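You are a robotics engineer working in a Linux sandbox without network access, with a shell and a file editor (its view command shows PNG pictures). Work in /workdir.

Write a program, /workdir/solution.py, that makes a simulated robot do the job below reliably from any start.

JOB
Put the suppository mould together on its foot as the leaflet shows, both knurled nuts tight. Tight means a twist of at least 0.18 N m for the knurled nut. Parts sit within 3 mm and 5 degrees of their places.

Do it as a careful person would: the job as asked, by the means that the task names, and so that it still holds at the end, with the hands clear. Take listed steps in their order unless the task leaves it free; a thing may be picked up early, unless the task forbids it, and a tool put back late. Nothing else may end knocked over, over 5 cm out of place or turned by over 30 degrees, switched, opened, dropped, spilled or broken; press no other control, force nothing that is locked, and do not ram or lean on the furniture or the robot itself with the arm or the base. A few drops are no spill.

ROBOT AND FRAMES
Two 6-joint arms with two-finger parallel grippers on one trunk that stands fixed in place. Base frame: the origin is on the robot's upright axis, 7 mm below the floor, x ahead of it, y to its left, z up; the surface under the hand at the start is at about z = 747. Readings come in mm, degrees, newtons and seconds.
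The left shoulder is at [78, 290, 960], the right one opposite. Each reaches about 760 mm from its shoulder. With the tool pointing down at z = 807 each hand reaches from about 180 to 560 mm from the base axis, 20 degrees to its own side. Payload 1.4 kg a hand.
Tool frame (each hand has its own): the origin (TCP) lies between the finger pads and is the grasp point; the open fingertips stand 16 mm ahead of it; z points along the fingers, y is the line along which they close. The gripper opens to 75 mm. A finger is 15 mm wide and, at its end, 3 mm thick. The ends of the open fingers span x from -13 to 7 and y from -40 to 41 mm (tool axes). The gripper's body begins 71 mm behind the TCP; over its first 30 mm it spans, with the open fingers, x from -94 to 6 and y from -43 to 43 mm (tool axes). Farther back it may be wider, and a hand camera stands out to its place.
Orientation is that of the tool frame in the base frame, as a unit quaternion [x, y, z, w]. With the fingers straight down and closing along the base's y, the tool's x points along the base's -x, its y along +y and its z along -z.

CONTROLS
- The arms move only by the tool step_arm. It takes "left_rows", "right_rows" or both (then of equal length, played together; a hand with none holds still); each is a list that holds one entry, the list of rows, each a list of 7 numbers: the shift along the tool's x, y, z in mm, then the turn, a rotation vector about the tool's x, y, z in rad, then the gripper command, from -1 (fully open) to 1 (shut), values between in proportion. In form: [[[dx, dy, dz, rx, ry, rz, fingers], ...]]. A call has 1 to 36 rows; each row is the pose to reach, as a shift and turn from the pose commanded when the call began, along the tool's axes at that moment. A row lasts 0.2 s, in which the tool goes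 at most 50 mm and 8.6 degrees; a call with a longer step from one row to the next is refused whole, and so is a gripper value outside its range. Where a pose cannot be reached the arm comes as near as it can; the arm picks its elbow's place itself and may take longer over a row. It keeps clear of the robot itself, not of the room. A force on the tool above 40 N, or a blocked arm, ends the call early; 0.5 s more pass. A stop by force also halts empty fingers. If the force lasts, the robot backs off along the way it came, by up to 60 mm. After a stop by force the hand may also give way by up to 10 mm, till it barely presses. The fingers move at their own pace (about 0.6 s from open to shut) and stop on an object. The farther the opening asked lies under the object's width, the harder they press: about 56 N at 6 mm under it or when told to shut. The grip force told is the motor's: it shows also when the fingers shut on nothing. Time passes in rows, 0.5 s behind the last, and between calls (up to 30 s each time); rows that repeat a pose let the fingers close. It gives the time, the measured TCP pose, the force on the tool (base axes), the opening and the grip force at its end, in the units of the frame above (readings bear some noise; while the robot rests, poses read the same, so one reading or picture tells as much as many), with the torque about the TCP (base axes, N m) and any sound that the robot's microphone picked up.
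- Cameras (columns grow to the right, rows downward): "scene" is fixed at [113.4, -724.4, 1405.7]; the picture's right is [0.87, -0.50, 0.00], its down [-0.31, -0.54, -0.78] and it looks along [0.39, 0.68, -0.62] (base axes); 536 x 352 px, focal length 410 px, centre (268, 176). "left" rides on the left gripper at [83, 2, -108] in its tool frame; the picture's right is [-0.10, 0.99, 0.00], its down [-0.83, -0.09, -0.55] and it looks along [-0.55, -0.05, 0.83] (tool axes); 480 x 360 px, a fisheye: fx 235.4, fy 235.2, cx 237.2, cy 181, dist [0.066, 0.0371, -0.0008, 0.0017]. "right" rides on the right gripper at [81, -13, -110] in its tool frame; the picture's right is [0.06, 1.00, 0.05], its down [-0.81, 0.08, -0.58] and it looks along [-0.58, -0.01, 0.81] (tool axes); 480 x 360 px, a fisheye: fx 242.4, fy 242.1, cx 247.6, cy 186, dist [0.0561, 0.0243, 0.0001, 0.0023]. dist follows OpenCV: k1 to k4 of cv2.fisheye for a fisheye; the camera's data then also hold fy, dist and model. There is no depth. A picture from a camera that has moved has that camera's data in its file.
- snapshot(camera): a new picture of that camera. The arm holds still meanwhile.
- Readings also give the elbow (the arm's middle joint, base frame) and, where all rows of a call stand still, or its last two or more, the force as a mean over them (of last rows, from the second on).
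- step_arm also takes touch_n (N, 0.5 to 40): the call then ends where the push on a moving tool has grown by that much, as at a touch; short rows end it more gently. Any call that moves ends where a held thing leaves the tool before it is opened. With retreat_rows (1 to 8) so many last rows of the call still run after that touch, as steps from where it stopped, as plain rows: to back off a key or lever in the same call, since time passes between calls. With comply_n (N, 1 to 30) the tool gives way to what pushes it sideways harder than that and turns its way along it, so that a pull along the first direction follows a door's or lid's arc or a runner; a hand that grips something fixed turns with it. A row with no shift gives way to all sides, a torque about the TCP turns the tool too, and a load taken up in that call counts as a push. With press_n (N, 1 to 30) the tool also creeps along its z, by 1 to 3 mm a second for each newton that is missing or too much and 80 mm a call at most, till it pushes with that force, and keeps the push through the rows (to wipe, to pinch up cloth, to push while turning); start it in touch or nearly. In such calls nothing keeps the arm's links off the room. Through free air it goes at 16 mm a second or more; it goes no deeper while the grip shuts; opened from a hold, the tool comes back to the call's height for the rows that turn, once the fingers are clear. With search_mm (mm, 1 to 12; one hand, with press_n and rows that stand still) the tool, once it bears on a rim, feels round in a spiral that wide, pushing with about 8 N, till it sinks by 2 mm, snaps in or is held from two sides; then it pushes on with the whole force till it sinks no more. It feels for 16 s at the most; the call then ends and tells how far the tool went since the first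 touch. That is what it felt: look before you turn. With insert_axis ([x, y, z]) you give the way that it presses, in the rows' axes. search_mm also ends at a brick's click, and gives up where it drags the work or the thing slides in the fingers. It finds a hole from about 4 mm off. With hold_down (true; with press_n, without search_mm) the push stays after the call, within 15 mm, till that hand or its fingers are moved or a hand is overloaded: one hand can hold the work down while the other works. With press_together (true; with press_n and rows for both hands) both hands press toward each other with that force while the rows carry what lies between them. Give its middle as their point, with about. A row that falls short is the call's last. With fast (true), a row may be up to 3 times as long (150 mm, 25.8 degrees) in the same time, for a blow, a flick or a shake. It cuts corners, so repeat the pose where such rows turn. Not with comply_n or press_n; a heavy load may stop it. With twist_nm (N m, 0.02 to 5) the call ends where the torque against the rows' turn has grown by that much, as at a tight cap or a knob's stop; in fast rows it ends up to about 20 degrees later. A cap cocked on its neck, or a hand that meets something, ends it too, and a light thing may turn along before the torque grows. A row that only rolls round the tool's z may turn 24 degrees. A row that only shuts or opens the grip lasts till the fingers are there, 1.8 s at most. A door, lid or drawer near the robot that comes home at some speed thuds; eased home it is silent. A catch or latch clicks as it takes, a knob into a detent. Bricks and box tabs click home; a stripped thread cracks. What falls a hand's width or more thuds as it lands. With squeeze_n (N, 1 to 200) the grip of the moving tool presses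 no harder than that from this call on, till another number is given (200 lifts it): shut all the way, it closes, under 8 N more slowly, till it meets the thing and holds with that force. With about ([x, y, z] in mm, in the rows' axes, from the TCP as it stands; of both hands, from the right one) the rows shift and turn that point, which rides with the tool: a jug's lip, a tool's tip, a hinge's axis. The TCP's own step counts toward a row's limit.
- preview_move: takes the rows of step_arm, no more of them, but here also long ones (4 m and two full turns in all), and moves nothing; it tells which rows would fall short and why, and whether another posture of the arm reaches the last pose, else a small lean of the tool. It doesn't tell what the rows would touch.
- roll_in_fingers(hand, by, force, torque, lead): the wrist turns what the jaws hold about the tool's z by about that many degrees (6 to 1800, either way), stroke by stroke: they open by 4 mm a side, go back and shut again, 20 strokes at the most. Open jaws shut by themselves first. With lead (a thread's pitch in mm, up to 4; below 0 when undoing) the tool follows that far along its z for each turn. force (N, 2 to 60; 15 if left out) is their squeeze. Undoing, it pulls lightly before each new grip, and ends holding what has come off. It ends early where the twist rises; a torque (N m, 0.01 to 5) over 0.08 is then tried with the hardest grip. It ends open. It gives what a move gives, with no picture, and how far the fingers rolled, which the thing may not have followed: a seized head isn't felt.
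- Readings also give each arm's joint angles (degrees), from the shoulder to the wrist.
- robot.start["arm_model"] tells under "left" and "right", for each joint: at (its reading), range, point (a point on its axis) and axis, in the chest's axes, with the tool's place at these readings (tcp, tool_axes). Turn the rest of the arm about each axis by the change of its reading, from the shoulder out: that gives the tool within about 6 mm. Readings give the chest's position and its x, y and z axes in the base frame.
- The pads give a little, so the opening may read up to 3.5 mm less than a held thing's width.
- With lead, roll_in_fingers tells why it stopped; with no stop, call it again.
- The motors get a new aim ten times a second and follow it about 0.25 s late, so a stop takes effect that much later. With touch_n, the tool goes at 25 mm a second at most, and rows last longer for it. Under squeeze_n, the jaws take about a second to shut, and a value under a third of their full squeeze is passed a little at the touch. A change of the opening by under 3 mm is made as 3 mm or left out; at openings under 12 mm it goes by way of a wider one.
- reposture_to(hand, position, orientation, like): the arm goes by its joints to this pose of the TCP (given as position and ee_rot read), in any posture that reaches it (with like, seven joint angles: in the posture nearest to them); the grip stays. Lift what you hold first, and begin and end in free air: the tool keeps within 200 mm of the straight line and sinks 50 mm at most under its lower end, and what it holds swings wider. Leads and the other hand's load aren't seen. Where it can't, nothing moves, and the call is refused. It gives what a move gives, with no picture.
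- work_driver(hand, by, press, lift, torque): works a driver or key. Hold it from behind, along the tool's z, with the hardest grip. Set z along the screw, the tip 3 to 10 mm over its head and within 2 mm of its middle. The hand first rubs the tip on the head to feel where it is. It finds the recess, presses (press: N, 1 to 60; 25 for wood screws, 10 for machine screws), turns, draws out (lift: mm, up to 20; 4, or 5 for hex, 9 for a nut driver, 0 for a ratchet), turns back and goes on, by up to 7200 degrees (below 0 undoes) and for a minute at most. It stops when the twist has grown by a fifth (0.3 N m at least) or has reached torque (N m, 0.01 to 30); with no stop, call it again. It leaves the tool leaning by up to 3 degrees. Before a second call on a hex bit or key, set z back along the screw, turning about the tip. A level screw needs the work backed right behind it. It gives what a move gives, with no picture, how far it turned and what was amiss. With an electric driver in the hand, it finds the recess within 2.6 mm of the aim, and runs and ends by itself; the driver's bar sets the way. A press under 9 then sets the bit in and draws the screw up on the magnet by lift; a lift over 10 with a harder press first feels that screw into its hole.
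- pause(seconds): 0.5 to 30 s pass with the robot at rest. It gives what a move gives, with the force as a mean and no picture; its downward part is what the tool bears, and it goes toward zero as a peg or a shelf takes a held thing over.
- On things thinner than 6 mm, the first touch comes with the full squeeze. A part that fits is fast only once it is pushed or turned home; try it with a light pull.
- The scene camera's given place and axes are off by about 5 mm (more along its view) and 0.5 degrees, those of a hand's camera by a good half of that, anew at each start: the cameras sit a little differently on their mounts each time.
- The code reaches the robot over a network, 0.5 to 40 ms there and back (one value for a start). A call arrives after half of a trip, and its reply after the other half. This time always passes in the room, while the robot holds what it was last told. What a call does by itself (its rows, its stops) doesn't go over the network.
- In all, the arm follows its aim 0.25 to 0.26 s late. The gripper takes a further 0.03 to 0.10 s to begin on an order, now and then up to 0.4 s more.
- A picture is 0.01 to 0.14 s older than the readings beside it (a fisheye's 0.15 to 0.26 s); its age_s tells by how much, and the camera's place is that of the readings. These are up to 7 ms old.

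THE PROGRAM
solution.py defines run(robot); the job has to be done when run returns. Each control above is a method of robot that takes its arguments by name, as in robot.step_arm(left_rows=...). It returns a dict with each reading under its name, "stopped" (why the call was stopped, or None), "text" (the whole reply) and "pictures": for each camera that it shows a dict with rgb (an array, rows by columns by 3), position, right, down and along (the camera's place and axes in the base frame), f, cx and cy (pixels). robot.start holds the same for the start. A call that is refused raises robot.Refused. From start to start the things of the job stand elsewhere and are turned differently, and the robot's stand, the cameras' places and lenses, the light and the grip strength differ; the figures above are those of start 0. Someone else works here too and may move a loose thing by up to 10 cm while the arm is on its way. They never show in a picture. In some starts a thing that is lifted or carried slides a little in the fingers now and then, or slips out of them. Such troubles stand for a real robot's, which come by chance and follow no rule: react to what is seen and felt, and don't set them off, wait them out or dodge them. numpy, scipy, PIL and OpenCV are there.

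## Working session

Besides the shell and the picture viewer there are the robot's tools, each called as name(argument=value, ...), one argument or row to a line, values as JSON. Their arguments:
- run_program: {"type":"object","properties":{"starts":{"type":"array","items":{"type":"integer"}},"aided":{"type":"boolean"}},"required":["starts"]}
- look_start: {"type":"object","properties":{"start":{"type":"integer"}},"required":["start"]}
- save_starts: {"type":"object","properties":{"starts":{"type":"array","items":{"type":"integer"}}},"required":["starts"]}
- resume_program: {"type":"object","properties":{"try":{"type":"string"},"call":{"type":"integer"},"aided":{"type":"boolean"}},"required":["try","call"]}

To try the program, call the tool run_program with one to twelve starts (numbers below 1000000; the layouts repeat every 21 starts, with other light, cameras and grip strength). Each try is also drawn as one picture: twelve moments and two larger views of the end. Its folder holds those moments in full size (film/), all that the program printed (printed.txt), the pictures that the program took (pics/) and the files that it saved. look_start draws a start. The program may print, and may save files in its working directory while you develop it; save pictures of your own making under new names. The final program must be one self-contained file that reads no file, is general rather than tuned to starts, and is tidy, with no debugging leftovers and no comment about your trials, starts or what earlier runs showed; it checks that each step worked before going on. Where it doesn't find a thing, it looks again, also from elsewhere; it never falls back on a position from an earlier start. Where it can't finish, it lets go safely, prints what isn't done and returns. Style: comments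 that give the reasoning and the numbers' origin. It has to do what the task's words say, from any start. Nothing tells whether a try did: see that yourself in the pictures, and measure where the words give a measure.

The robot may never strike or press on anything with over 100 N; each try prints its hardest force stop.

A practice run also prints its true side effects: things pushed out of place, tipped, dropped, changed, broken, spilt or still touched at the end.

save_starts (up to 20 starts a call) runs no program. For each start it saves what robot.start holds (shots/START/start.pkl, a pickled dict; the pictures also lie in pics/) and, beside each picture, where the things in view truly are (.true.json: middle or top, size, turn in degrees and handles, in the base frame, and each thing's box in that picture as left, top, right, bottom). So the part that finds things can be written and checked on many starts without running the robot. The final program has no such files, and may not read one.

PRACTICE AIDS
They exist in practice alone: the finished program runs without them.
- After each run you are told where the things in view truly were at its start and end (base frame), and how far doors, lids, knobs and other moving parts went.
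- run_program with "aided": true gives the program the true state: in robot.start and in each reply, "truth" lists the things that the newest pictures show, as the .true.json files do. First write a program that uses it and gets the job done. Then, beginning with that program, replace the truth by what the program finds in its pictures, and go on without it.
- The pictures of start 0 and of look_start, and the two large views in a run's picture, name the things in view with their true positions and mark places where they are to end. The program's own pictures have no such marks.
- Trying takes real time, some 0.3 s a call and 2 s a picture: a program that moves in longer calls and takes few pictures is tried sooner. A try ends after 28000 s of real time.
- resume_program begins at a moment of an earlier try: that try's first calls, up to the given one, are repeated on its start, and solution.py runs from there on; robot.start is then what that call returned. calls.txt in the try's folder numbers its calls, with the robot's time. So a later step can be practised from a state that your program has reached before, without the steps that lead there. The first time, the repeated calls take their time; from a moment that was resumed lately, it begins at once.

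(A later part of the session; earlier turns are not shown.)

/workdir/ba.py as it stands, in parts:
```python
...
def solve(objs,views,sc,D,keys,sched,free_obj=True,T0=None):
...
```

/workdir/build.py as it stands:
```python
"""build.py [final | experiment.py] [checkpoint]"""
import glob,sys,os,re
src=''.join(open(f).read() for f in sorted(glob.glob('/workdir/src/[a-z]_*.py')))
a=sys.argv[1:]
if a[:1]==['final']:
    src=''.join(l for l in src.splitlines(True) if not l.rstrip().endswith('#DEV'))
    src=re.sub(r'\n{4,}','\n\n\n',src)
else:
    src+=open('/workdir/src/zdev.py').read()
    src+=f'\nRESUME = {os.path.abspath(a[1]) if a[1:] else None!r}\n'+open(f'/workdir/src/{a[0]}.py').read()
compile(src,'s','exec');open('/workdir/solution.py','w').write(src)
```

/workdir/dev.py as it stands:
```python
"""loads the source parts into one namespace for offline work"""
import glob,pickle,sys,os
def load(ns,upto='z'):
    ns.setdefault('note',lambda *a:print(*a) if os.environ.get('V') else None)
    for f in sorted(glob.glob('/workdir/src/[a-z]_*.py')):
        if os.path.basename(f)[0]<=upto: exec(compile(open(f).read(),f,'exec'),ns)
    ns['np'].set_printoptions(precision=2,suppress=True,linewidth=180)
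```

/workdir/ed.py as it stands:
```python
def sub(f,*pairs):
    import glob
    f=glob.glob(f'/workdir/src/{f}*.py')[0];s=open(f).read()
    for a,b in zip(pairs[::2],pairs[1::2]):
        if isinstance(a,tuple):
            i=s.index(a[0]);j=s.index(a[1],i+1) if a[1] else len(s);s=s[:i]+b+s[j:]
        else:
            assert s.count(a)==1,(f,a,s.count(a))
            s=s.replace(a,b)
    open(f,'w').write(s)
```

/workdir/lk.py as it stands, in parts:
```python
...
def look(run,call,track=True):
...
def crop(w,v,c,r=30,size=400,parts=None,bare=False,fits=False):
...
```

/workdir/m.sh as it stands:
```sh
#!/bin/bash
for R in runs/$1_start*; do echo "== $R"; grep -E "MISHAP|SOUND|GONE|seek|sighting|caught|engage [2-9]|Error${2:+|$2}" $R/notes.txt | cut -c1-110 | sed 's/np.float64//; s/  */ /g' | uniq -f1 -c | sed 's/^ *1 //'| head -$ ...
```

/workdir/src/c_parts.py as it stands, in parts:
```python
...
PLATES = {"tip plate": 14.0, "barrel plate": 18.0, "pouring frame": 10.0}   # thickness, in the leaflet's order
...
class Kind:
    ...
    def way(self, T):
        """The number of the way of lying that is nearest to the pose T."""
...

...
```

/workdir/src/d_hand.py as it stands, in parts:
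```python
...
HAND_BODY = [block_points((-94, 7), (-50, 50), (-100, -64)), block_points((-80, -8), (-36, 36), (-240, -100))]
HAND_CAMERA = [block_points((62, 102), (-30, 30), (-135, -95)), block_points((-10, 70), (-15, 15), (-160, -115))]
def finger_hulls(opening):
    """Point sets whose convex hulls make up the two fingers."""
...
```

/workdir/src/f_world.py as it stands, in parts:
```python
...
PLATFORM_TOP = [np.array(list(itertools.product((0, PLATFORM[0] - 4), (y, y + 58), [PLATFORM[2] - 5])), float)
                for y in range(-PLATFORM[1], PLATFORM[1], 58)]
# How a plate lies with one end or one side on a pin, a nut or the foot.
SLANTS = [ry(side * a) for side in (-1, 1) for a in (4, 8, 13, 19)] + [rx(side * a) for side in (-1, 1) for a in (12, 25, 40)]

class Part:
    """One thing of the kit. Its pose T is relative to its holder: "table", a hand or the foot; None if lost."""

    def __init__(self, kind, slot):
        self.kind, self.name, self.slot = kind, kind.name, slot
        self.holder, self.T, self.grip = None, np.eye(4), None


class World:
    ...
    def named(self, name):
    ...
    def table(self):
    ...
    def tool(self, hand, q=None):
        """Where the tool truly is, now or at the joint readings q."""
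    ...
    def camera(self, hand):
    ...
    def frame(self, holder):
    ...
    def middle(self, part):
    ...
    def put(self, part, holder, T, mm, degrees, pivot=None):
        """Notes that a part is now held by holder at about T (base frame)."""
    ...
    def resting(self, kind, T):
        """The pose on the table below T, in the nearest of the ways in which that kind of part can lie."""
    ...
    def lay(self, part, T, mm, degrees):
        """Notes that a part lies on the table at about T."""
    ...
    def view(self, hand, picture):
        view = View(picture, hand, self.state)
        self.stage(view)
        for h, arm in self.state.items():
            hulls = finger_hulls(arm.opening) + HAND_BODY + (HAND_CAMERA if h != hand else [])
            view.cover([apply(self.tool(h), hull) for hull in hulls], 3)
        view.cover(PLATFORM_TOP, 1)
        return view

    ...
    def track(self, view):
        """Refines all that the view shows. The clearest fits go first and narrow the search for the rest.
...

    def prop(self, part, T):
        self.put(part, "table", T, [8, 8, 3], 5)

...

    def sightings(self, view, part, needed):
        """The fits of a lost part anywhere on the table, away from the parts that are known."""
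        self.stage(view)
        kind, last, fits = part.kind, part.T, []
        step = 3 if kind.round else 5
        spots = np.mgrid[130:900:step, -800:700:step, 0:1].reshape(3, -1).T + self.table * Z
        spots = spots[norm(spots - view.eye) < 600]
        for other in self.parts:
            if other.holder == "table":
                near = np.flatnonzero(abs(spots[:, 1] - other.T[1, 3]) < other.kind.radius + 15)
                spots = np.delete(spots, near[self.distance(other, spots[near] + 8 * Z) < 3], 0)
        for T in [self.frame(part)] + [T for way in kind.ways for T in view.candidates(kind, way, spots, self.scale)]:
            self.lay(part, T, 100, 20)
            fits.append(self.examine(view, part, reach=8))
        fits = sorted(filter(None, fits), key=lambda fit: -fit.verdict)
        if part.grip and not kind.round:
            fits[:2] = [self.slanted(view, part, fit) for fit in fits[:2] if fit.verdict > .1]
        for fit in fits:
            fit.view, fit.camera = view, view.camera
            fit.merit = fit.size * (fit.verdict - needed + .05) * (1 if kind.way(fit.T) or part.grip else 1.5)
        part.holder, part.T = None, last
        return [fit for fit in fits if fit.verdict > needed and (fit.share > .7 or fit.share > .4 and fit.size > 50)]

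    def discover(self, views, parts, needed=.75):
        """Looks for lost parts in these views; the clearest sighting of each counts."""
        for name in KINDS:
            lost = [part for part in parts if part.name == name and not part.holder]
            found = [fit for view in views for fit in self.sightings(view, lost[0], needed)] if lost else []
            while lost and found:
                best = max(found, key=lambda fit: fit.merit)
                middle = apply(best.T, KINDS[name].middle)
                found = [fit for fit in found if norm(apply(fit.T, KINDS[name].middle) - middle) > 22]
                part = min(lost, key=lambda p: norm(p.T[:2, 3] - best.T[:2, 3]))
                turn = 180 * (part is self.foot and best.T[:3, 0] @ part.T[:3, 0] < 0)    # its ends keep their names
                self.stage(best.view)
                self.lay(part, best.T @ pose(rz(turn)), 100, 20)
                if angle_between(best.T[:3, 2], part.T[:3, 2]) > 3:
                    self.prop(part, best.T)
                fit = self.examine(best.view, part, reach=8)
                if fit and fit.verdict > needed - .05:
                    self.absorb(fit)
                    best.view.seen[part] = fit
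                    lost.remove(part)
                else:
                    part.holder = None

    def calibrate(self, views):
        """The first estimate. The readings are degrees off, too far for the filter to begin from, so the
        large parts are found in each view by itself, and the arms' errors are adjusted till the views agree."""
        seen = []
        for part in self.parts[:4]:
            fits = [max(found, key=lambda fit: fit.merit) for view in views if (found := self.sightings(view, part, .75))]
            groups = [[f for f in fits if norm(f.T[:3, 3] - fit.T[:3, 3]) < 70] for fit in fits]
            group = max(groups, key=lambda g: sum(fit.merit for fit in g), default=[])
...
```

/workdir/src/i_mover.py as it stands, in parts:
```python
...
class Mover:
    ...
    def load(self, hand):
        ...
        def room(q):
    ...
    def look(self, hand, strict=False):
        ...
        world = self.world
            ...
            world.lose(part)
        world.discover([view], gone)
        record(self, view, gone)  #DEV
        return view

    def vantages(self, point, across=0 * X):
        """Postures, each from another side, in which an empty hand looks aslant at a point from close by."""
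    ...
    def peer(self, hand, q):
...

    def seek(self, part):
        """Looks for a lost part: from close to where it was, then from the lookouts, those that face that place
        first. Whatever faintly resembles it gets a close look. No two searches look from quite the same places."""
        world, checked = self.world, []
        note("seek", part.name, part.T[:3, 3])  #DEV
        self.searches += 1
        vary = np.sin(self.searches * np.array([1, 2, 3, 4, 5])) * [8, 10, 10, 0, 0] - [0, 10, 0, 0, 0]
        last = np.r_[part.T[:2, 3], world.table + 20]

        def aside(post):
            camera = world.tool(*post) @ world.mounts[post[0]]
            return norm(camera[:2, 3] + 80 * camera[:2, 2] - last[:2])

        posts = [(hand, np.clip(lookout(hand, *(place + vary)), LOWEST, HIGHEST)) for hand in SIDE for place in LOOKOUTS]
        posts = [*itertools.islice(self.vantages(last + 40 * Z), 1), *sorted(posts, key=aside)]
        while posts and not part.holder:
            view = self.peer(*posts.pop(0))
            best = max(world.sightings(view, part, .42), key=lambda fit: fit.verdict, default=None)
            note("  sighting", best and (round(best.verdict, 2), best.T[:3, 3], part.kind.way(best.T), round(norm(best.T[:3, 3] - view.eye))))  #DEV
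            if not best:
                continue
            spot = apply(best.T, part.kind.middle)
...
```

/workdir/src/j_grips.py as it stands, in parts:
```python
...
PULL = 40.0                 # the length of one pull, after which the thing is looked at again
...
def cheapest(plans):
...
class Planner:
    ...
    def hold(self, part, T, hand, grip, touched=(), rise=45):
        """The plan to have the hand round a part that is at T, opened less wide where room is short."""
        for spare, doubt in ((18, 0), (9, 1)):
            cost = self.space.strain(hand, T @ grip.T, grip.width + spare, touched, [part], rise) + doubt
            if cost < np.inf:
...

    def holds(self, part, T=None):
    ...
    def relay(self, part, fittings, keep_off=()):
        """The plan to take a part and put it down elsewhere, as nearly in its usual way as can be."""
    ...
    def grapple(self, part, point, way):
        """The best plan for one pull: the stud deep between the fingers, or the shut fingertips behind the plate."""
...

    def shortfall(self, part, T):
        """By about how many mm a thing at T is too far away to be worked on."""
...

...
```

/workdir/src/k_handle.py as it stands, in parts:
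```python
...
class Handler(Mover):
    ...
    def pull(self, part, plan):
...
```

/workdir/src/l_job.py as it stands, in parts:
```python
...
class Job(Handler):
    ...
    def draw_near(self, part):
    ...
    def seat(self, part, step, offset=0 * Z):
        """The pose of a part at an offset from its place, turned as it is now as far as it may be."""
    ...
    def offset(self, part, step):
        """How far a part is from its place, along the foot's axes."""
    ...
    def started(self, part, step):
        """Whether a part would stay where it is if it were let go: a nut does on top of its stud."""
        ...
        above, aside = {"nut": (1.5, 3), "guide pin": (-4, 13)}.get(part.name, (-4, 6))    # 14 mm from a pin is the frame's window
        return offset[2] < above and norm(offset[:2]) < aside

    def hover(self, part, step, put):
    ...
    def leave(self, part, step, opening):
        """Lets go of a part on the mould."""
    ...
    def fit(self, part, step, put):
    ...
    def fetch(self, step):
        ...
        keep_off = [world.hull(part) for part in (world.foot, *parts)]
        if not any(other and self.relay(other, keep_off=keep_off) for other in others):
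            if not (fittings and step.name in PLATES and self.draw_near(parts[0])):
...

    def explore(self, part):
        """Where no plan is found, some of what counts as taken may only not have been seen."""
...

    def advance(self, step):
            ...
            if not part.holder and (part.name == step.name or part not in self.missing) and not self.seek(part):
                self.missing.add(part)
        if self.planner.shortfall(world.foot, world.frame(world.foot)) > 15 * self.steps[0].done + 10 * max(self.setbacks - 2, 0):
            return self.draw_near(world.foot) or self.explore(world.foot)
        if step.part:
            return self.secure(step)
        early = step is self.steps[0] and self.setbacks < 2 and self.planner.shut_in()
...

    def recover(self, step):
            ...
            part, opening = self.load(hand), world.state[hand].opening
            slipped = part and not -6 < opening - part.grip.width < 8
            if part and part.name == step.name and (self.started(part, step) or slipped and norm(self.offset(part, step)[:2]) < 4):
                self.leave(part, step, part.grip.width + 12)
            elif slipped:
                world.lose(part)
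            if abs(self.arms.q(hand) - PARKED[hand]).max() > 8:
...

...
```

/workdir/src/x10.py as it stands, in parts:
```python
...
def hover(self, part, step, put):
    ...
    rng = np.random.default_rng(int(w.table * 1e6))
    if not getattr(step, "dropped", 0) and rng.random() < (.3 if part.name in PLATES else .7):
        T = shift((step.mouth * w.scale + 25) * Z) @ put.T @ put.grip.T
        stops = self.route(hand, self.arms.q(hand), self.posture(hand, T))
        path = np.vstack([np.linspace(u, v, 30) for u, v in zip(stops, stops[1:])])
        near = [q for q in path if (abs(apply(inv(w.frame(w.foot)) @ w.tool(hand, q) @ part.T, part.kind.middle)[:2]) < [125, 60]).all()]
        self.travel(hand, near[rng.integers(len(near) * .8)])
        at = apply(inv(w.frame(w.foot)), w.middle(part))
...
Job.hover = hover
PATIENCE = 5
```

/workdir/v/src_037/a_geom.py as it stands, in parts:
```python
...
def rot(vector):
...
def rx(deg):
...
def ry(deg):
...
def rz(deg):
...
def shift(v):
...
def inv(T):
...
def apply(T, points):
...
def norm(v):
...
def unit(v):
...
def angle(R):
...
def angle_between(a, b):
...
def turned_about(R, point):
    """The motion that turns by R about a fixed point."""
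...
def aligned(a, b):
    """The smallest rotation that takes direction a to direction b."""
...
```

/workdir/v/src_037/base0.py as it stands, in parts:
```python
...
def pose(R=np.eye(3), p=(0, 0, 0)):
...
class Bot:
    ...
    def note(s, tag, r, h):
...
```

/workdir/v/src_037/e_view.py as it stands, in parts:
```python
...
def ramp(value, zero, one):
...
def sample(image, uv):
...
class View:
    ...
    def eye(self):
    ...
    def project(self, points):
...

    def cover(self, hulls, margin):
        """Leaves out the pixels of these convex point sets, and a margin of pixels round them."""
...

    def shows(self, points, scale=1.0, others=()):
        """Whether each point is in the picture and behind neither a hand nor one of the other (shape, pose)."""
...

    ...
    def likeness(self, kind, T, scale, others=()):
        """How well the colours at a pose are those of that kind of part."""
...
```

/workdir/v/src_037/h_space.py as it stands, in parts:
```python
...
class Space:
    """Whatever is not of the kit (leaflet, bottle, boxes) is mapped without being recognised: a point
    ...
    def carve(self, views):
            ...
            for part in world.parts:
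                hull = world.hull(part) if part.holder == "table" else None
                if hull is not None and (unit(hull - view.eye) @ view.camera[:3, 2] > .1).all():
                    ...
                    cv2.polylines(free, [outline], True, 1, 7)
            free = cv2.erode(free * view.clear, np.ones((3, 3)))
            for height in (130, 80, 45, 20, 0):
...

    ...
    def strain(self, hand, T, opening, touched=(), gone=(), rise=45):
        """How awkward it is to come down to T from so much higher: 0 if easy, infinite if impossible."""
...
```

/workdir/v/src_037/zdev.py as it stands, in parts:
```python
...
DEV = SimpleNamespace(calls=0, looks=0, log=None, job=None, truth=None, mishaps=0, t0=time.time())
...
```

```bash
cd /workdir; for R in runs/043_*; do echo == $R $(head -2 $R/printed.txt | cut -c1-100); grep -E "DROP|MISHAP" $R/notes.txt | grep -v "practice drop" | cut -c1-130 | sed 's/\.0//g; s/  */ /g' | uniq -f1 -c | sed 's/^ *1 //' | head -14; done
```

```text
== runs/043_start67 Giving up: Mishap('there is no way to get at the tip plate'). Not done: tip plate, barrel plate, pouring frame, guide pin, guide pin, nut, nut, lid.
227 DROP tip plate [-77. -1. 131.] {(-104, -81, 17, 155)}
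      5 239 MISHAP there is no way to get at the tip plate
== runs/043_start68 The mould is together and both nuts are tight. 2249 3
44 MISHAP the lid has been moved
468 DROP guide pin [ 54. -4. 134.] {(-76, -79, 6, 83), (-55, 1, 47, 0)}
543 DROP nut [-81. 1. 119.] {(-79, -0, 81, 0), (186, 72, 14, 0)}
== runs/043_start69 Giving up: Mishap('the lid does not go in'). Not done: lid.
340 DROP guide pin [-117. 46. 110.] {(-320, 44, 8, 83), (247, 187, 8, 83), (-321, 44, 8, 83)}
431 DROP guide pin [ 54. 0. 135.] {(-53, 1, 47, 0), (35, 2, 61, 102)}
513 DROP nut [-52. 24. 116.] {(-39, 102, 15, 90), (-165, -28, 16, 0)}
822 DROP lid [ 39. 30. 116.] {(-4, 151, 14, 0)}
      5 910 MISHAP the lid does not go in
== runs/043_start70 Giving up: Mishap('there is no way to get at the pouring frame'). Not done: pouring frame, guide pin, guide pin, nut, nut, lid.
235 MISHAP the right arm stopped: stopped in row 11 (right hand): the held thing left the tool; the commanded pose is now the meas
338 DROP pouring frame [ 4. -1. 96.] {(3, -1, 72, 0)}
361 MISHAP the pouring frame is not where it was
      2 372 MISHAP the pouring frame has been moved
433 MISHAP the pouring frame is not where it was
443 MISHAP there is no way to get at the pouring frame
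== runs/043_start71 Giving up: Mishap('there is no way to get at the pouring frame'). Not done: pouring frame, guide pin, guide pin, nut, nut, lid.
234 DROP pouring frame [ -3. -0. 115.] {(1, -0, 55, 0)}
      3 266 MISHAP there is no way to get at the pouring frame
315 MISHAP the pouring frame has been moved
328 MISHAP there is no way to get at the pouring frame
== runs/043_start72 Giving up: Mishap('the tip plate has turned in the fingers'). While withdrawing, the tip plate is not where it was.
44 MISHAP the tip plate has been moved
233 DROP tip plate [ -1. 0. 109.] {(-0, -3, 72, 19)}
288 MISHAP the tip plate has been moved
      2 303 MISHAP there is no way to get at the tip plate
375 MISHAP the tip plate has turned in the fingers
== runs/043_start73 Giving up: Mishap('there is no way to get at the nut'). Not done: nut, lid.
303 MISHAP the tip plate has been moved
441 DROP guide pin [-59. -8. 135.] {(-33, 117, 6, 83), (170, -12, 6, 83)}
463 MISHAP the left arm stopped: stopped in row 11 (left hand): the held thing left the tool; the commanded pose is now the measur
574 MISHAP the guide pin has turned in the fingers
608 DROP nut [-102. 10. 102.] {(-506, 70, 14, 0), (-150, 37, 14, 180)}
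787 MISHAP the nut has been moved
821 MISHAP the left arm stopped: stopped in row 28 (left hand): the held thing left the tool; the commanded pose is now the measur
846 MISHAP the nut has been moved
882 DROP nut [ 77. -0. 112.] {(-9, 285, 13, 90), (-80, 3, 74, 0)}
      2 910 MISHAP there is no way to get at the nut
== runs/043_start74 Giving up: Mishap('the guide pin does not get to its place'). Not done: guide pin, guide pin, nut, nut, lid.
217 DROP pouring frame [ 3. -0. 93.] {(4, 0, 72, 0)}
293 DROP guide pin [-50. 3. 122.] {(252, 168, 7, 83), (-60, -88, 7, 84)}
334 MISHAP the guide pin is not where it was
== runs/043_start75 The mould is together and both nuts are tight. 2525 4
209 DROP tip plate [125. 32. 108.] {(123, 33, 37, 7)}
326 MISHAP the guide pin has turned in the fingers
397 DROP guide pin [ 54. -5. 133.] {(51, 157, 7, 83), (-53, -1, 47, 0)}
469 DROP nut [-71. 3. 111.] {(61, 91, 14, 90), (21, 128, 15, 0)}
== runs/043_start76 Giving up: Mishap('there is no way to get at the pouring frame'). Not done: pouring frame, guide pin, guide pin, nut, nut, lid.
151 MISHAP the tip plate has been moved
242 DROP pouring frame [102. 15. 88.] {(107, 17, 37, 54)}
      5 277 MISHAP there is no way to get at the pouring frame
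```

```bash
cd /workdir && for a in 67:227 69:431 70:338 71:234 72:233 74:217 75:209 76:242; do s=${a%:*}; c=${a#*:}; echo $s $(ls runs/043_start$s/look*.pkl | sed 's/.*look0*//; s/.pkl//' | awk -v c=$c '$1>c && $1<c+45' | tr '\n' ' '); done; python3 - <<'EOF'
import cv2,glob,numpy as np
ims=[]
for s,c in ((67,235),(69,440),(70,343),(71,239),(72,238),(75,214),(76,273),(73,906)):
    f=min(glob.glob(f'/workdir/runs/043_start{s}/look*.jpg'),key=lambda f:abs(int(f[-8:-4])-c));im=cv2.resize(cv2.imread(f),(400,300),interpolation=cv2.INTER_AREA);cv2.putText(im,f[-15:-4],(5,20),0,.6,(0,255,255),2);ims.append(im)
cv2.imwrite('/workdir/v/m.png',np.vstack([np.hstack(ims[:4]),np.hstack(ims[4:])]))
EOF
```

```text
67 230 232 234 236 239 243 245 247 250 254 256 258 261 265 267 269
69 435 436 439 441 444 446 448 451 453 456 460 463 466 470 472 475
70 342 345 348 351 353 357 361 363 365 368 372 374 377 379
71 237 241 243 246 248 251 253 257 261 263 266 270 272 274 276
72 237 238 240 242 244 246 248 250 255 257 260 266 268 270 273 275
74 221 222 224 227 229 231 234 237 239 241 243 247 251 254 258
75 212 215 217 220 222 226 228 230 232 236 243 245 247 251 253
76 246 249 252 255 259 261 264 266 270 272 274 277 281 284 286
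```

View /workdir/v/m.png

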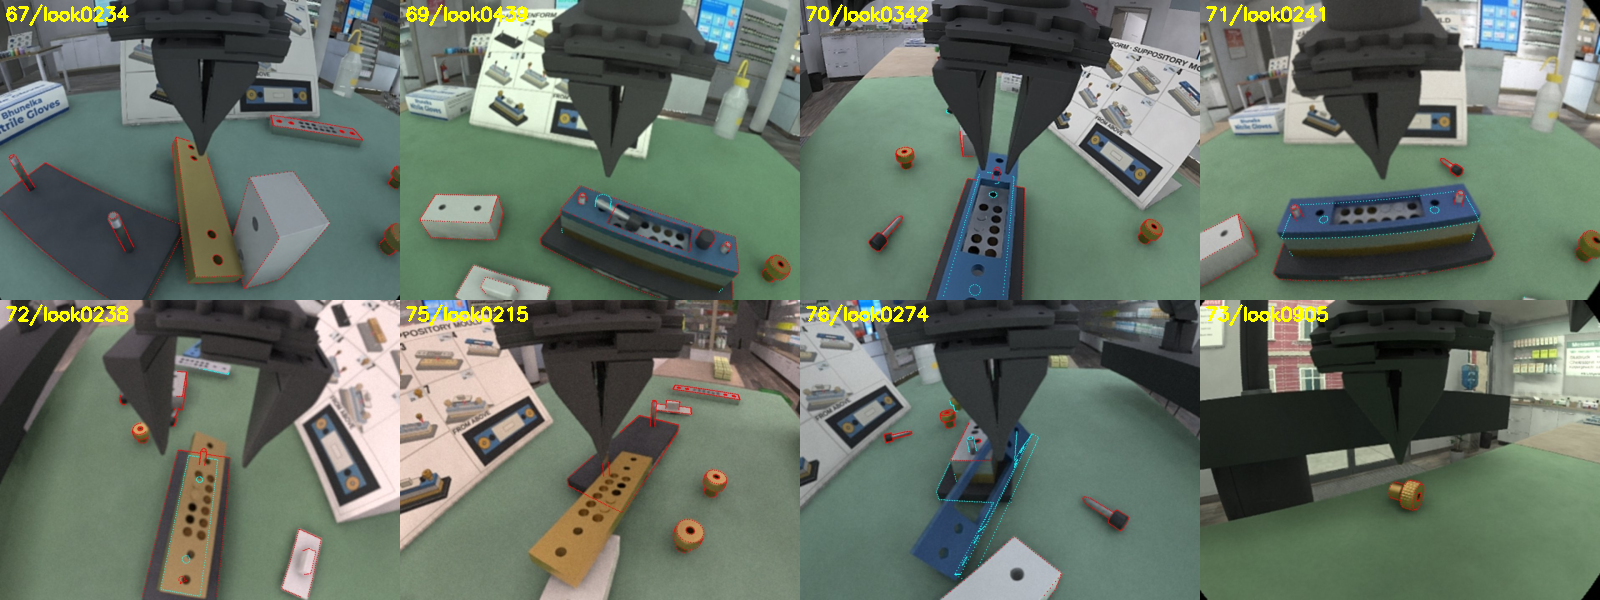

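```bash
cd /workdir && export OMP_NUM_THREADS=1 OPENBLAS_NUM_THREADS=1 && cp -r src v/src_043 && cat > /tmp/e.py <<'EOF'
from ed import sub
sub('e_',
('    def cover(self','    def shows'),'''    def paint(self, image, hull, value, margin):
        """Fills the pixels of a convex point set, and a margin of pixels round them."""
        hull = (hull[:, None] + hull[None]).reshape(-1, 3) / 2 if len(hull) < 10 else hull
        hull = hull[unit(hull - self.eye) @ self.camera[:3, 2] > .1]
        if len(hull):
            outline = cv2.convexHull(np.round(self.project(hull)).astype(np.int32))
            cv2.fillConvexPoly(image, outline, value)
            cv2.polylines(image, [outline], True, value, 2 * margin)

''')
sub('f_',
'''            hulls = finger_hulls(arm.opening) + HAND_BODY + (HAND_CAMERA if h != hand else [])
            view.cover([apply(self.tool(h), hull) for hull in hulls], 3)
        view.cover(PLATFORM_TOP, 1)
''','''            for hull in finger_hulls(arm.opening) + HAND_BODY + (HAND_CAMERA if h != hand else []):
                view.paint(view.clear, apply(self.tool(h), hull), 0, 3)
        for strip in PLATFORM_TOP:
            view.paint(view.clear, strip, 0, 1)
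''',
'''    def calibrate(self''','''    def guesses(self, views, part, near):
        """Poses in space round a point that have a lost part's colour in all views, found by hill-climbing from
        random ones. The colour counts less where a known part accounts for it."""
        kind, chance, maps = part.kind, np.random.default_rng(0), []
        colour, probes = next(iter(kind.probes.items()))
        for view in views:
            worth = np.ones_like(view.clear)
            for other in self.parts:
                if other.holder:
                    view.paint(worth, self.hull(other), .6 if colour in other.kind.probes else 1, 1)
            maps.append(cv2.GaussianBlur(np.where(view.clear, view.colours[colour] * worth / 255, .6), (0, 0), 2))

        def merits(p, R):
            points = p[:, None] + (probes - probes.mean(0)) * self.scale @ R.transpose(0, 2, 1)
            return sum(sample(fits, view.project(points)).mean(1) for view, fits in zip(views, maps)) * (p[:, 2] > self.table + 4)

        p = np.r_[near[:2], self.table] + chance.uniform([-110, -110, 5], [110, 110, 95], (8000, 3))
        R = part.T[:3, :3] @ rot(chance.normal(0, [.6, .15, .4] if part.name in PLATES else 2, p.shape))
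        best = np.argsort(-merits(p, R))[:600]
        p, R = p[best], R[best]
        merit = merits(p, R)
        for mm in np.geomspace(12, 1, 120):
            q, S = p + chance.normal(0, mm / 2, p.shape), R @ rot(chance.normal(0, mm / np.ptp(kind.hull, axis=0)[[1, 0, 0]], p.shape))
            better = (new := merits(q, S)) > merit
            p[better], R[better], merit[better] = q[better], S[better], new[better]
        return [pose(R[i], p[i] - R[i] @ probes.mean(0) * self.scale) for i in np.argsort(-merit)[:120] if merit[i] > .65 * len(views)]

    def consensus(self, views, part, T):
        """Lays a part's edges on one view after the other, starting from T. Gives the mean verdict and the last pose."""
        spread, others, verdicts = np.diag([4, 4, 4, .2, .2, .2, 0]) ** 2, self.others(part), {}
        for view in views:
            if fit := view.fit(part.kind.shape, T, self.scale, spread, others, 4):
                T, verdicts[view] = fit.T, fit.support * ramp(view.likeness(part.kind, fit.T, self.scale, others), .1, .6)
                spread = np.linalg.solve(np.eye(7) + spread @ fit.information, spread) + np.diag([1, 1, 1, .03, .03, .03, 0]) ** 2
        return sum(verdicts.values()) / max(len(verdicts), 2), T

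    def triangulate(self, views, part, near):
        """The best verdict and pose for a part that has fallen on or against others."""
        found = sorted((self.consensus(views, part, T) for T in self.guesses(views, part, near)), key=lambda pair: -pair[0])
        return max((self.consensus(views * 2, part, T) for _, T in found[:8]), key=lambda pair: pair[0], default=(0, None))

    def calibrate(self''')
sub('h_',
('                hull = world.hull(part) if part.holder','            free = cv2.erode'),'''                if part.holder == "table" and (unit(world.hull(part) - view.eye) @ view.camera[:3, 2] > .1).all():
                    view.paint(free, world.hull(part), 1, 3)
''')
EOF
python3 -c "exec(open('/tmp/e.py').read())"; cat > t27.py <<'EOF'
from lk import *
import time
CASES=[('043_start67',1,230,(234,236,239)),('043_start69',9,435,(439,441,444)),('043_start70',3,342,(345,348,351)),('043_start71',3,237,(241,243,246)),
('043_start72',1,237,(240,242,244)),('043_start74',3,221,(224,227,229)),('043_start75',1,212,(212,215,217)),('043_start76',3,246,(272,274,277))]
def case(run,i,first,calls):
    views=[]
    for c in calls:
        w,v=look(run,c,False);part=w.parts[i]
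        part.holder=None;w.track(v);views.append(v)
    w0,_=look(run,first,False);p0=w0.parts[i];part.T=inv(w.frame('table'))@w0.frame(p0)
    return w,views,part
if __name__=='__main__':
  ims=[]
  for a in CASES:
    w,views,part=case(*a);t=time.time();G=w.guesses(views,part,w.middle(part));t1=time.time()-t
    s,T=w.triangulate(views,part,w.middle(part))
    print(a[0],len(G),f'{t1:.1f} {time.time()-t-t1:.1f}s {s:.2f}',T is not None and (apply(inv(w.frame(w.foot))@T,part.kind.middle*w.scale).round(),round(angle_between(T[:3,2],Z))))
    if T is not None:
        w.prop(part,T);ims.append(np.vstack([crop(w,v,w.middle(part),part.kind.radius*(.8 if part.kind.round else 1.1),200,[part]) for v in views]))
  cv2.imwrite('v/m.png',np.hstack(ims))
EOF
python3 t27.py
```

```text
043_start67 120 0.1 6.7s 0.92 (array([-103.,  -82.,   15.]), 25)
043_start69 120 0.1 2.7s 0.64 (array([25., -7., 43.]), 54)
043_start70 120 0.1 6.6s 0.97 (array([ 3., -1., 71.]), 2)
043_start71 120 0.1 5.1s 0.97 (array([ 1., -0., 55.]), 2)
043_start72 120 0.1 6.4s 0.98 (array([-0., -2., 69.]), 8)
043_start74 120 0.1 6.0s 0.97 (array([ 4.,  1., 72.]), 1)
043_start75 120 0.1 6.4s 0.96 (array([124.,  32.,  36.]), 7)
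043_start76 120 0.1 7.2s 0.96 (array([108.,  16.,  36.]), 126)
```

```bash
cd /workdir && export OMP_NUM_THREADS=1 OPENBLAS_NUM_THREADS=1 && cat > t28.py <<'EOF'
from t27 import *
w,views,part=case(*CASES[1]);F=w.frame(w.foot)
r=[]
for a in range(0,360,20):
    R=F[:3,:3]@rz(a)@ry(102);T=pose(R,apply(F,[35,2,61])-R@part.kind.middle*w.scale);r.append(w.consensus(views*2,part,T))
s,T=max(r,key=lambda x:x[0]);print(s,apply(inv(F)@T,[0,0,45]));w.prop(part,T)
ims=[crop(w,v,w.middle(part),45,300,[part]) for v in views]
for c in ('dark','light'):
  for v in views:
    v.lens['rgb']=np.dstack([v.colours[c]]*3);ims.append(crop(w,v,w.middle(part),45,300,[part]))
part.holder=None
for G in w.guesses(views,part,w.middle(part))[::10]: print(apply(inv(F)@G,[0,0,45]).round(),round(angle_between(G[:3,2],T[:3,2])),end=';')
cv2.imwrite('v/m.png',np.vstack([np.hstack(ims[i:i+3]) for i in (0,3,6)]))
EOF
python3 t28.py
```

```text
0.4764476824846411 [15.04 -1.21 56.17]
[17.  3. 56.] 112;[16.  1. 57.] 99;[15.  1. 55.] 100;[15.  1. 56.] 84;[15.  1. 57.] 96;[16.  5. 57.] 101;[21.  1. 46.] 79;[ 9. -3. 49.] 67;[ 16. -10.  35.] 62;[-33. -16.  40.] 141;[-36. -16.  34.] 120;[22. 22.  8.] 66;
```

View /workdir/v/m.png

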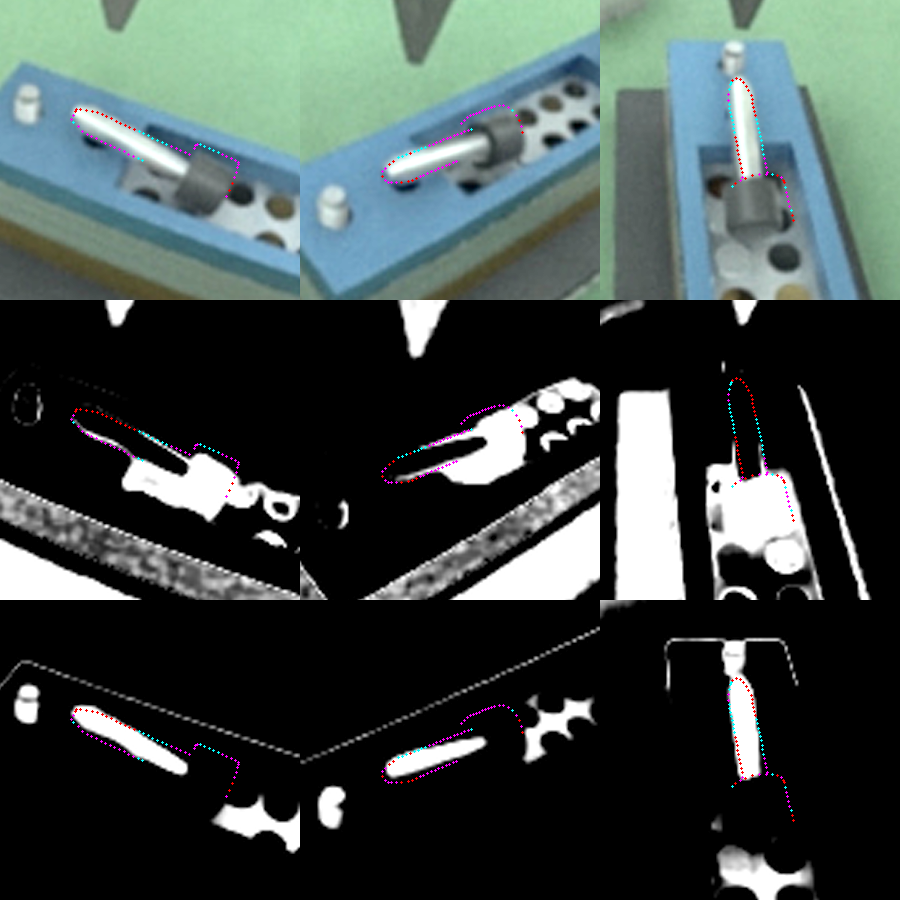

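```bash
cd /workdir && export OMP_NUM_THREADS=1 OPENBLAS_NUM_THREADS=1 && cat > /tmp/e.py <<'EOF'
from ed import sub
sub('f_',
('# How a plate lies with one end','\n\nclass Part'),'',
('    def prop(self','    def sightings'),'',
('        fits = sorted(filter(None, fits)','        for fit in fits:\n            fit.view'),'        fits = list(filter(None, fits))\n',
'''                if angle_between(best.T[:3, 2], part.T[:3, 2]) > 3:
                    self.prop(part, best.T)
''','',
('    def guesses(self','    def consensus'),'''    def guesses(self, views, part):
        """Poses in space, round where a part was lost, that have its colours in all views; random ones climb
        towards them. A colour counts less where a known part accounts for it."""
        kind, chance, terms = part.kind, np.random.default_rng(0), []
        pivot = next(iter(kind.probes.values())).mean(0) * self.scale
        for view, (colour, probes) in itertools.product(views, kind.probes.items()):
            colour, worth = colour.replace("metal", "light"), np.ones_like(view.clear)      # off the mat, only its shine tells
            for other in self.parts:
                if other.holder:
                    view.paint(worth, self.hull(other), .6 if colour in other.kind.probes else 1, 1)
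            fits = cv2.GaussianBlur(np.where(view.clear, view.colours[colour] * worth / 255, .6), (0, 0), 2)
            terms.append((view, fits, probes * self.scale - pivot))

        def merits(p, R):
            fit = [sample(fits, view.project(p[:, None] + probes @ R.transpose(0, 2, 1))).mean(1) for view, fits, probes in terms]
            return np.mean(fit, 0) * (p[:, 2] > self.table + 4)

        p = np.r_[part.T[:2, 3], self.table] + chance.uniform([-110, -110, 5], [110, 110, 95], (30000, 3))
        R = part.T[:3, :3] @ rot(chance.normal(0, [.6, .15, .4] if part.name in PLATES else 2, p.shape))
        best = np.argsort(-merits(p, R))[:1500]
        p, R, merit = p[best], R[best], 0
        for mm in np.geomspace(12, 1, 120):
            q, S = p + chance.normal(0, mm / 2, p.shape), R @ rot(chance.normal(0, mm / np.ptp(kind.hull, axis=0)[[1, 0, 0]], p.shape))
            better = (new := merits(q, S)) > merit
            p[better], R[better], merit = q[better], S[better], np.maximum(new, merit)
        return [pose(R[i], p[i] - R[i] @ pivot) for i in np.argsort(-merit)[:300:3] if merit[i] > .65]

''',
('    def triangulate(self','    def calibrate'),'''    def triangulate(self, views, part, needed):
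        """Looks in several close views for a part that has fallen on or against others."""
        kind = part.kind
        guesses = self.guesses(views, part) + [shift(-depth * Z) @ self.frame(part) for depth in range(0, 100, 5)]
        found = sorted((self.consensus(views, part, T) for T in guesses), key=lambda pair: -pair[0])
        verdict, T = max((self.consensus(views * 2, part, T) for _, T in found[:8]), key=lambda pair: pair[0])
        note("  triangulated", part.name, verdict, apply(inv(self.frame(self.foot)) @ T, kind.middle).round(), angle_between(T[:3, 2], Z))  #DEV
        if verdict < needed:
            return
        if part.name in PLATES and T[2, 2] < 0:
            T = T @ turned_about(rx(180), kind.middle * self.scale)
        flat = self.resting(kind, T)
        if kind.round:
            T = pose(aligned(flat[:3, 2], T[:3, 2]) @ flat[:3, :3], T[:3, 3])
        if norm(self.hull(part, T) - self.hull(part, flat)).max() < 4.5:
            self.lay(part, T, 2, 3)
        else:
            self.put(part, "table", T, 2, 3)

''')
sub('i_',
'        world.discover([view], gone)\n','        world.discover([view], gone, .85)\n',
('    def seek(self','        world, checked'),'''    def seek(self, part):
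        """Looks for a lost part. One that has been in a hand may have fallen onto others; a faint sight of it there
        is believed only when it is nowhere else."""
        return part.grip and self.scrutinise(part, .75) or self.scour(part) or part.grip and self.scrutinise(part, .45)

    def scrutinise(self, part, needed):
        """Looks closely at where a part was lost, from more sides unless it clearly lies on the table."""
        world, views = self.world, []
        for post in itertools.islice(self.vantages(np.r_[part.T[:2, 3], world.table + 60]), 3):
            views.append(self.peer(*post))
            world.discover(views[-1:], [part], .9)
            if part.holder:
                return True
        if len(views) > 1:
            world.triangulate(views, part, needed)
        return bool(part.holder)

    def scour(self, part):
        """Looks for a part on the table: from close to where it was, then from the lookouts, those that face that place
        first. Whatever faintly resembles it gets a close look. No two searches look from quite the same places."""
''')
sub('j_',
'''        for spare, doubt in ((18, 0), (9, 1)):
            cost = self.space.strain(hand, T @ grip.T,''','''        aloft = not touched and self.world.hull(part, T)[:, 2].min() > self.world.table + 8    # what it lies on is not in the way
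        for spare, doubt in ((18, 0), (9, 1)):
            cost = self.space.strain(hand, shift(3 * aloft * Z) @ T @ grip.T,''',
'''    def shortfall(self''','''    def nudge(self, part):
        """The best plan to push a part that offers no grip: away from the foot, and to where there is more room."""
        world, hull, plans = self.world, self.world.hull(part), []
        for turn in range(0, 360, 30):
            along = rz(turn)[:, 0]
            now, soon, then = (self.space.room(hull + t * PULL * along, [part], 100) for t in (0, .3, 1))
            rear = hull[hull @ along < (hull @ along).min() + 10].mean(0)
            rear[2] = max(rear[2], world.table + 4) + 6
            if min(soon, then) > now - 1.5 and (plan := self.grapple(part, apply(inv(world.frame(part)), rear), PULL * along)):
                plan.cost -= (then - now) / 10 + 2 * along @ unit(world.middle(part) - world.middle(world.foot)) * (now < 10)
                plans.append(plan)
        return cheapest(plans)

    def shortfall(self''')
sub('l_',
'''        return offset[2] < above and norm(offset[:2]) < aside
''','''        return offset[2] < above and norm(offset[:2]) < aside and angle(inv(self.seat(part, step)) @ self.world.frame(part)) < 25
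''',
('        if not any(other and self.relay','    def explore'),'''        if any(other and self.relay(other, keep_off=keep_off) for other in others):
            return None
        if fittings and step.name in PLATES and self.draw_near(parts[0]):
            return None
        if fittings and self.setbacks % 2 and (plan := planner.nudge(parts[0])):
            return self.pull(parts[0], plan)
        return self.explore(parts[0] if fittings else world.foot)

''',
'''                self.missing.add(part)
''','''                self.missing.add(part)
            if part.name == step.name and part.holder == "table" and not step.part and self.started(part, step):
                world.put(part, world.foot, world.frame(part), 1, 1)        # it has fallen into its place
                step.part = part
''',
'''            slipped = part and not -6 < opening - part.grip.width < 8
            if part and part.name == step.name and (self.started(part, step) or slipped and norm(self.offset(part, step)[:2]) < 4):
                self.leave(part, step, part.grip.width + 12)
            elif slipped:
''','''            if part and part.name == step.name and self.started(part, step):
                self.leave(part, step, part.grip.width + 12)
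            elif part and not -6 < opening - part.grip.width < 8:
''')
EOF
python3 -c "exec(open('/tmp/e.py').read())"; cat > t28.py <<'EOF'
from t27 import *
import lk
lk.note=lambda *a:print(*a,end=' ')
def plans(w,run,c,part):
    d=pickle.load(open(min(glob.glob(f'runs/{run}/ck*.pkl'),key=lambda f:abs(int(f.split('ck')[-1][:-4])-c)),'rb'))
    sp=Space(w);sp.heights=d['heights'];sp.carve([]);P=Planner(w,sp)
    h=P.holds(part);n=P.nudge(part)
    print(len(h),h and round(h[0].cost,1),n and (round(n.cost,1),n.way.round(),(w.foot.T[:3,:3].T@n.way).round(),n.point.round(),n.run_up))
for a in CASES:
    w,views,part=case(*a);w.triangulate(views,part,.45)
    if part.holder: plans(w,a[0],a[2],part)
    else: print()
w,v=look('043_start73',905);plans(w,'043_start73',905,[p for p in w.named('nut') if p.holder=='table'][0])
EOF
python3 t28.py | sed 's/np.float64//g; s/array//g'
```

```text
  triangulated tip plate 0.9256062752720718 [-103.  -82.   15.] 25.428492094215088 0 [] ((1.5), ([-40.,   0.,   0.]), ([-15.,  37.,  -0.]), ([-88.,  -3.,  12.]), 14)
  triangulated guide pin 0.4906223906135832 [34. -0. 60.] 100.61800251675885 26 4.5 ((0.2), ([ 35., -20.,   0.]), ([-11., -38.,  -0.]), ([-6., -1.,  6.]), 10)
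  triangulated pouring frame 0.9751544263425198 [ 3. -1. 71.] 1.5141812473996878 7 0.0 ((-0.1), ([-35.,  20.,   0.]), ([-7., 39.,  0.]), ([-63.,  22.,  11.]), 8)
  triangulated pouring frame 0.9724438954573883 [  1. -15.  40.] 96.77022595578045 0 [] ((1.1), ([ 35., -20.,   0.]), ([-24., -32.,  -0.]), ([96.,  1.,  9.]), 25)
  triangulated tip plate 0.9801078751303204 [-0. -2. 69.] 7.54426331004697 10 0.0 None
  triangulated pouring frame 0.9697710930283622 [ 4.  1. 72.] 0.8031869712202006 6 0.0 ((-0.5), ([-20.,  35.,   0.]), ([-6., 40., -0.]), ([ 63., -22.,  11.]), 7)
  triangulated tip plate 0.9621696934707186 [124.  32.  36.] 7.370106001707618 11 0.0 ((-0.7), ([-20.,  35.,   0.]), ([31., 25., -0.]), ([-88., -17.,  14.]), 11)
  triangulated pouring frame 0.9628807540404875 [108.  16.  35.] 126.12052542968287 0 [] ((-1.1), ([20., 35.,  0.]), ([ 38., -14.,   0.]), ([-90.,  -5.,   8.]), 6)
0 [] ((0.9), ([ -0., -40.,   0.]), ([-37.,  15.,   0.]), ([-6., 12., 23.]), 24)
```

```bash
cd /workdir && export OMP_NUM_THREADS=1 OPENBLAS_NUM_THREADS=1 && cat > /tmp/e.py <<'EOF'
from ed import sub
sub('f_',
('    def consensus(self','    def triangulate'),'''    def consensus(self, views, part, T):
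        """Lays a part's edges on one view after the other, starting from T."""
        spread, others, fits = np.diag([4, 4, 4, .2, .2, .2, 0]) ** 2, self.others(part), {}
        for view in views:
            fit = view.fit(part.kind.shape, T, self.scale, spread, others, 4)
            if fit and fit.share > .25:
                T, fits[view] = fit.T, fit
                fit.verdict = fit.support * ramp(view.likeness(part.kind, T, self.scale, others), .1, .6)
                spread = np.linalg.solve(np.eye(7) + spread @ fit.information, spread) + np.diag([1, 1, 1, .03, .03, .03, 0]) ** 2
        return SimpleNamespace(T=T, verdict=sum(fit.verdict for fit in fits.values()) / max(len(fits), 2),
                               merit=sum(fit.size * (fit.verdict - .3) for fit in fits.values()))

''',
('        found = sorted((self.consensus','        if part.name in PLATES and T'),'''        found = sorted((self.consensus(views, part, T) for T in guesses), key=lambda fit: -fit.merit)
        best = max((self.consensus(views * 2, part, fit.T) for fit in found[:8]), key=lambda fit: fit.merit)
        T = best.T
        note("  triangulated", part.name, best.verdict, apply(inv(self.frame(self.foot)) @ T, kind.middle).round(), angle_between(T[:3, 2], Z))  #DEV
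        if best.verdict < needed:
            return
''')
EOF
python3 -c "exec(open('/tmp/e.py').read())"; cat >> t28.py <<'EOF'
print('absent:')
for a in [('043_start69',8,344,(439,441,444)),('043_start71',8,237,(241,243,246)),('043_start71',6,237,(241,243,246)),('043_start71',5,237,(241,243,246)),('043_start72',2,237,(240,242,244))][1:]:
    w,views,part=case(a[0],3 if '71' in a[0] else 1,*a[2:]);w.triangulate(views,part,.45);p=w.parts[a[1]];p.holder=None;p.T=w.foot.T@shift([54*(a[1]==8),0,110]);w.triangulate(views,p,.45);print()
EOF
sed -i 's/^lk.note=.*/lk.note=lambda *a:print(*[round(x,2) if isinstance(x,float) else x for x in a],end=" ")/' t28.py; python3 t28.py | sed 's/np.float64//g; s/array//g' | cut -c1-150
```

```text
  triangulated tip plate 0.93 [-103.  -82.   15.] 25.43 0 [] ((1.5), ([-40.,   0.,   0.]), ([-15.,  37.,  -0.]), ([-88.,  -3.,  12.]), 14)
  triangulated guide pin 0.43 [30.  2. 61.] 90.43 
  triangulated pouring frame 0.97 [ 3. -1. 71.] 1.53 7 0.0 ((-0.1), ([-35.,  20.,   0.]), ([-7., 39.,  0.]), ([-63.,  22.,  11.]), 8)
  triangulated pouring frame 0.96 [ 1.  0. 55.] 2.56 15 1.6 ((2.0), ([-20.,  35.,   0.]), ([37., 16.,  0.]), ([-98., -12.,  11.]), 15)
  triangulated tip plate 0.98 [-0. -2. 69.] 7.54 10 0.0 None
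  triangulated pouring frame 0.97 [ 4.  1. 72.] 0.8 6 0.0 ((-0.5), ([-20.,  35.,   0.]), ([-6., 40., -0.]), ([ 63., -22.,  11.]), 7)
  triangulated tip plate 0.96 [124.  32.  36.] 7.37 11 0.0 ((-0.7), ([-20.,  35.,   0.]), ([31., 25., -0.]), ([-88., -17.,  14.]), 11)
  triangulated pouring frame 0.87 [108.  16.  35.] 53.76 0 [] ((-1.0), ([20., 35.,  0.]), ([ 38., -14.,   0.]), ([-90.,  -5.,   8.]), 8)
0 [] ((0.9), ([ -0., -40.,   0.]), ([-37.,  15.,   0.]), ([-6., 12., 23.]), 24)
absent:
  triangulated pouring frame 0.96 [ 1.  0. 55.] 2.56   triangulated guide pin 0.33 [-19.   1.  55.] 54.81 
  triangulated pouring frame 0.96 [ 1.  0. 55.] 2.56   triangulated nut 0.0 [-0.  0. 44.] 0.02 
  triangulated pouring frame 0.96 [ 1.  0. 55.] 2.56   triangulated lid 0.67 [-123.  138.   13.] 175.09 
  triangulated tip plate 0.98 [-0. -2. 69.] 7.54   triangulated barrel plate 0.51 [ 88. -68. 102.] 35.86 /workdir/src/e_view.py:53: RuntimeWarning: invalid value encountered in scalar divide
  self.share = weight[shown].sum() / weight.sum()
```

```bash
cd /workdir && export OMP_NUM_THREADS=1 OPENBLAS_NUM_THREADS=1 && cat > /tmp/e.py <<'EOF'
from ed import sub
sub('f_','fit.size * (fit.verdict - .3) for','fit.size * fit.verdict ** 3 for')
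sub('e_','weight[shown].sum() / weight.sum()','weight[shown].sum() / max(weight.sum(), 1)')
sub('i_','self.scrutinise(part, .45)','self.scrutinise(part, .4)')
EOF
python3 -c "exec(open('/tmp/e.py').read())"; python3 t28.py | sed 's/np.float64//g; s/array//g' | cut -c1-110; sed -i 's/^PATIENCE = 5/PATIENCE = 8/; s/np.linspace(u, v, 30)/np.linspace(u, v, 2 + int(norm(v - u)))/; s/len(near) \* .8/len(near)/; s/(.3 if part.name in PLATES else .7)/(.25 if part.name in PLATES else .5)/' src/x10.py; python3 build.py x10
cat > d.sh <<'EOF'
#!/bin/bash
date; for R in runs/$1_*; do echo == $R $(head -2 $R/printed.txt | cut -c1-70); grep -E "DROP|MISHAP|triang|topple" $R/notes.txt | grep -v "practice drop" | sed 's/arm stopped: stopped in row//; s/; the commanded.*//; s/\.0,/,/g; s/  */ /g; s/MISHAP the/!/' | cut -c1-120 | uniq -f1 -c | sed 's/^ *1 //; s/^ *//' | head -${2:-14}; done
EOF
chmod +x d.sh
```

```text
  triangulated tip plate 0.93 [-103.  -82.   15.] 25.43 0 [] ((1.5), ([-40.,   0.,   0.]), ([-15.,  37.,  -0.]
  triangulated guide pin 0.43 [31.  2. 62.] 96.88 
  triangulated pouring frame 0.97 [ 3. -1. 71.] 1.53 7 0.0 ((-0.1), ([-35.,  20.,   0.]), ([-7., 39.,  0.]), (
  triangulated pouring frame 0.96 [ 1.  0. 55.] 2.56 15 1.6 ((2.0), ([-20.,  35.,   0.]), ([37., 16.,  0.]), (
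  triangulated tip plate 0.98 [-0. -2. 69.] 7.54 10 0.0 None
  triangulated pouring frame 0.97 [ 4.  1. 72.] 0.8 6 0.0 ((-0.5), ([-20.,  35.,   0.]), ([-6., 40., -0.]), ([
  triangulated tip plate 0.96 [124.  32.  36.] 7.37 11 0.0 ((-0.7), ([-20.,  35.,   0.]), ([31., 25., -0.]), (
  triangulated pouring frame 0.87 [108.  16.  35.] 53.76 0 [] ((-1.0), ([20., 35.,  0.]), ([ 38., -14.,   0.])
0 [] ((0.9), ([ -0., -40.,   0.]), ([-37.,  15.,   0.]), ([-6., 12., 23.]), 24)
absent:
  triangulated pouring frame 0.96 [ 1.  0. 55.] 2.56   triangulated guide pin 0.33 [-19.   1.  55.] 54.81 
  triangulated pouring frame 0.96 [ 1.  0. 55.] 2.56   triangulated nut 0.05 [-6.  2. 51.] 9.7 
  triangulated pouring frame 0.96 [ 1.  0. 55.] 2.56   triangulated lid 0.67 [-123.  138.   13.] 175.09 
  triangulated tip plate 0.98 [-0. -2. 69.] 7.54   triangulated barrel plate 0.63 [100.  18.  99.] 24.63 
```

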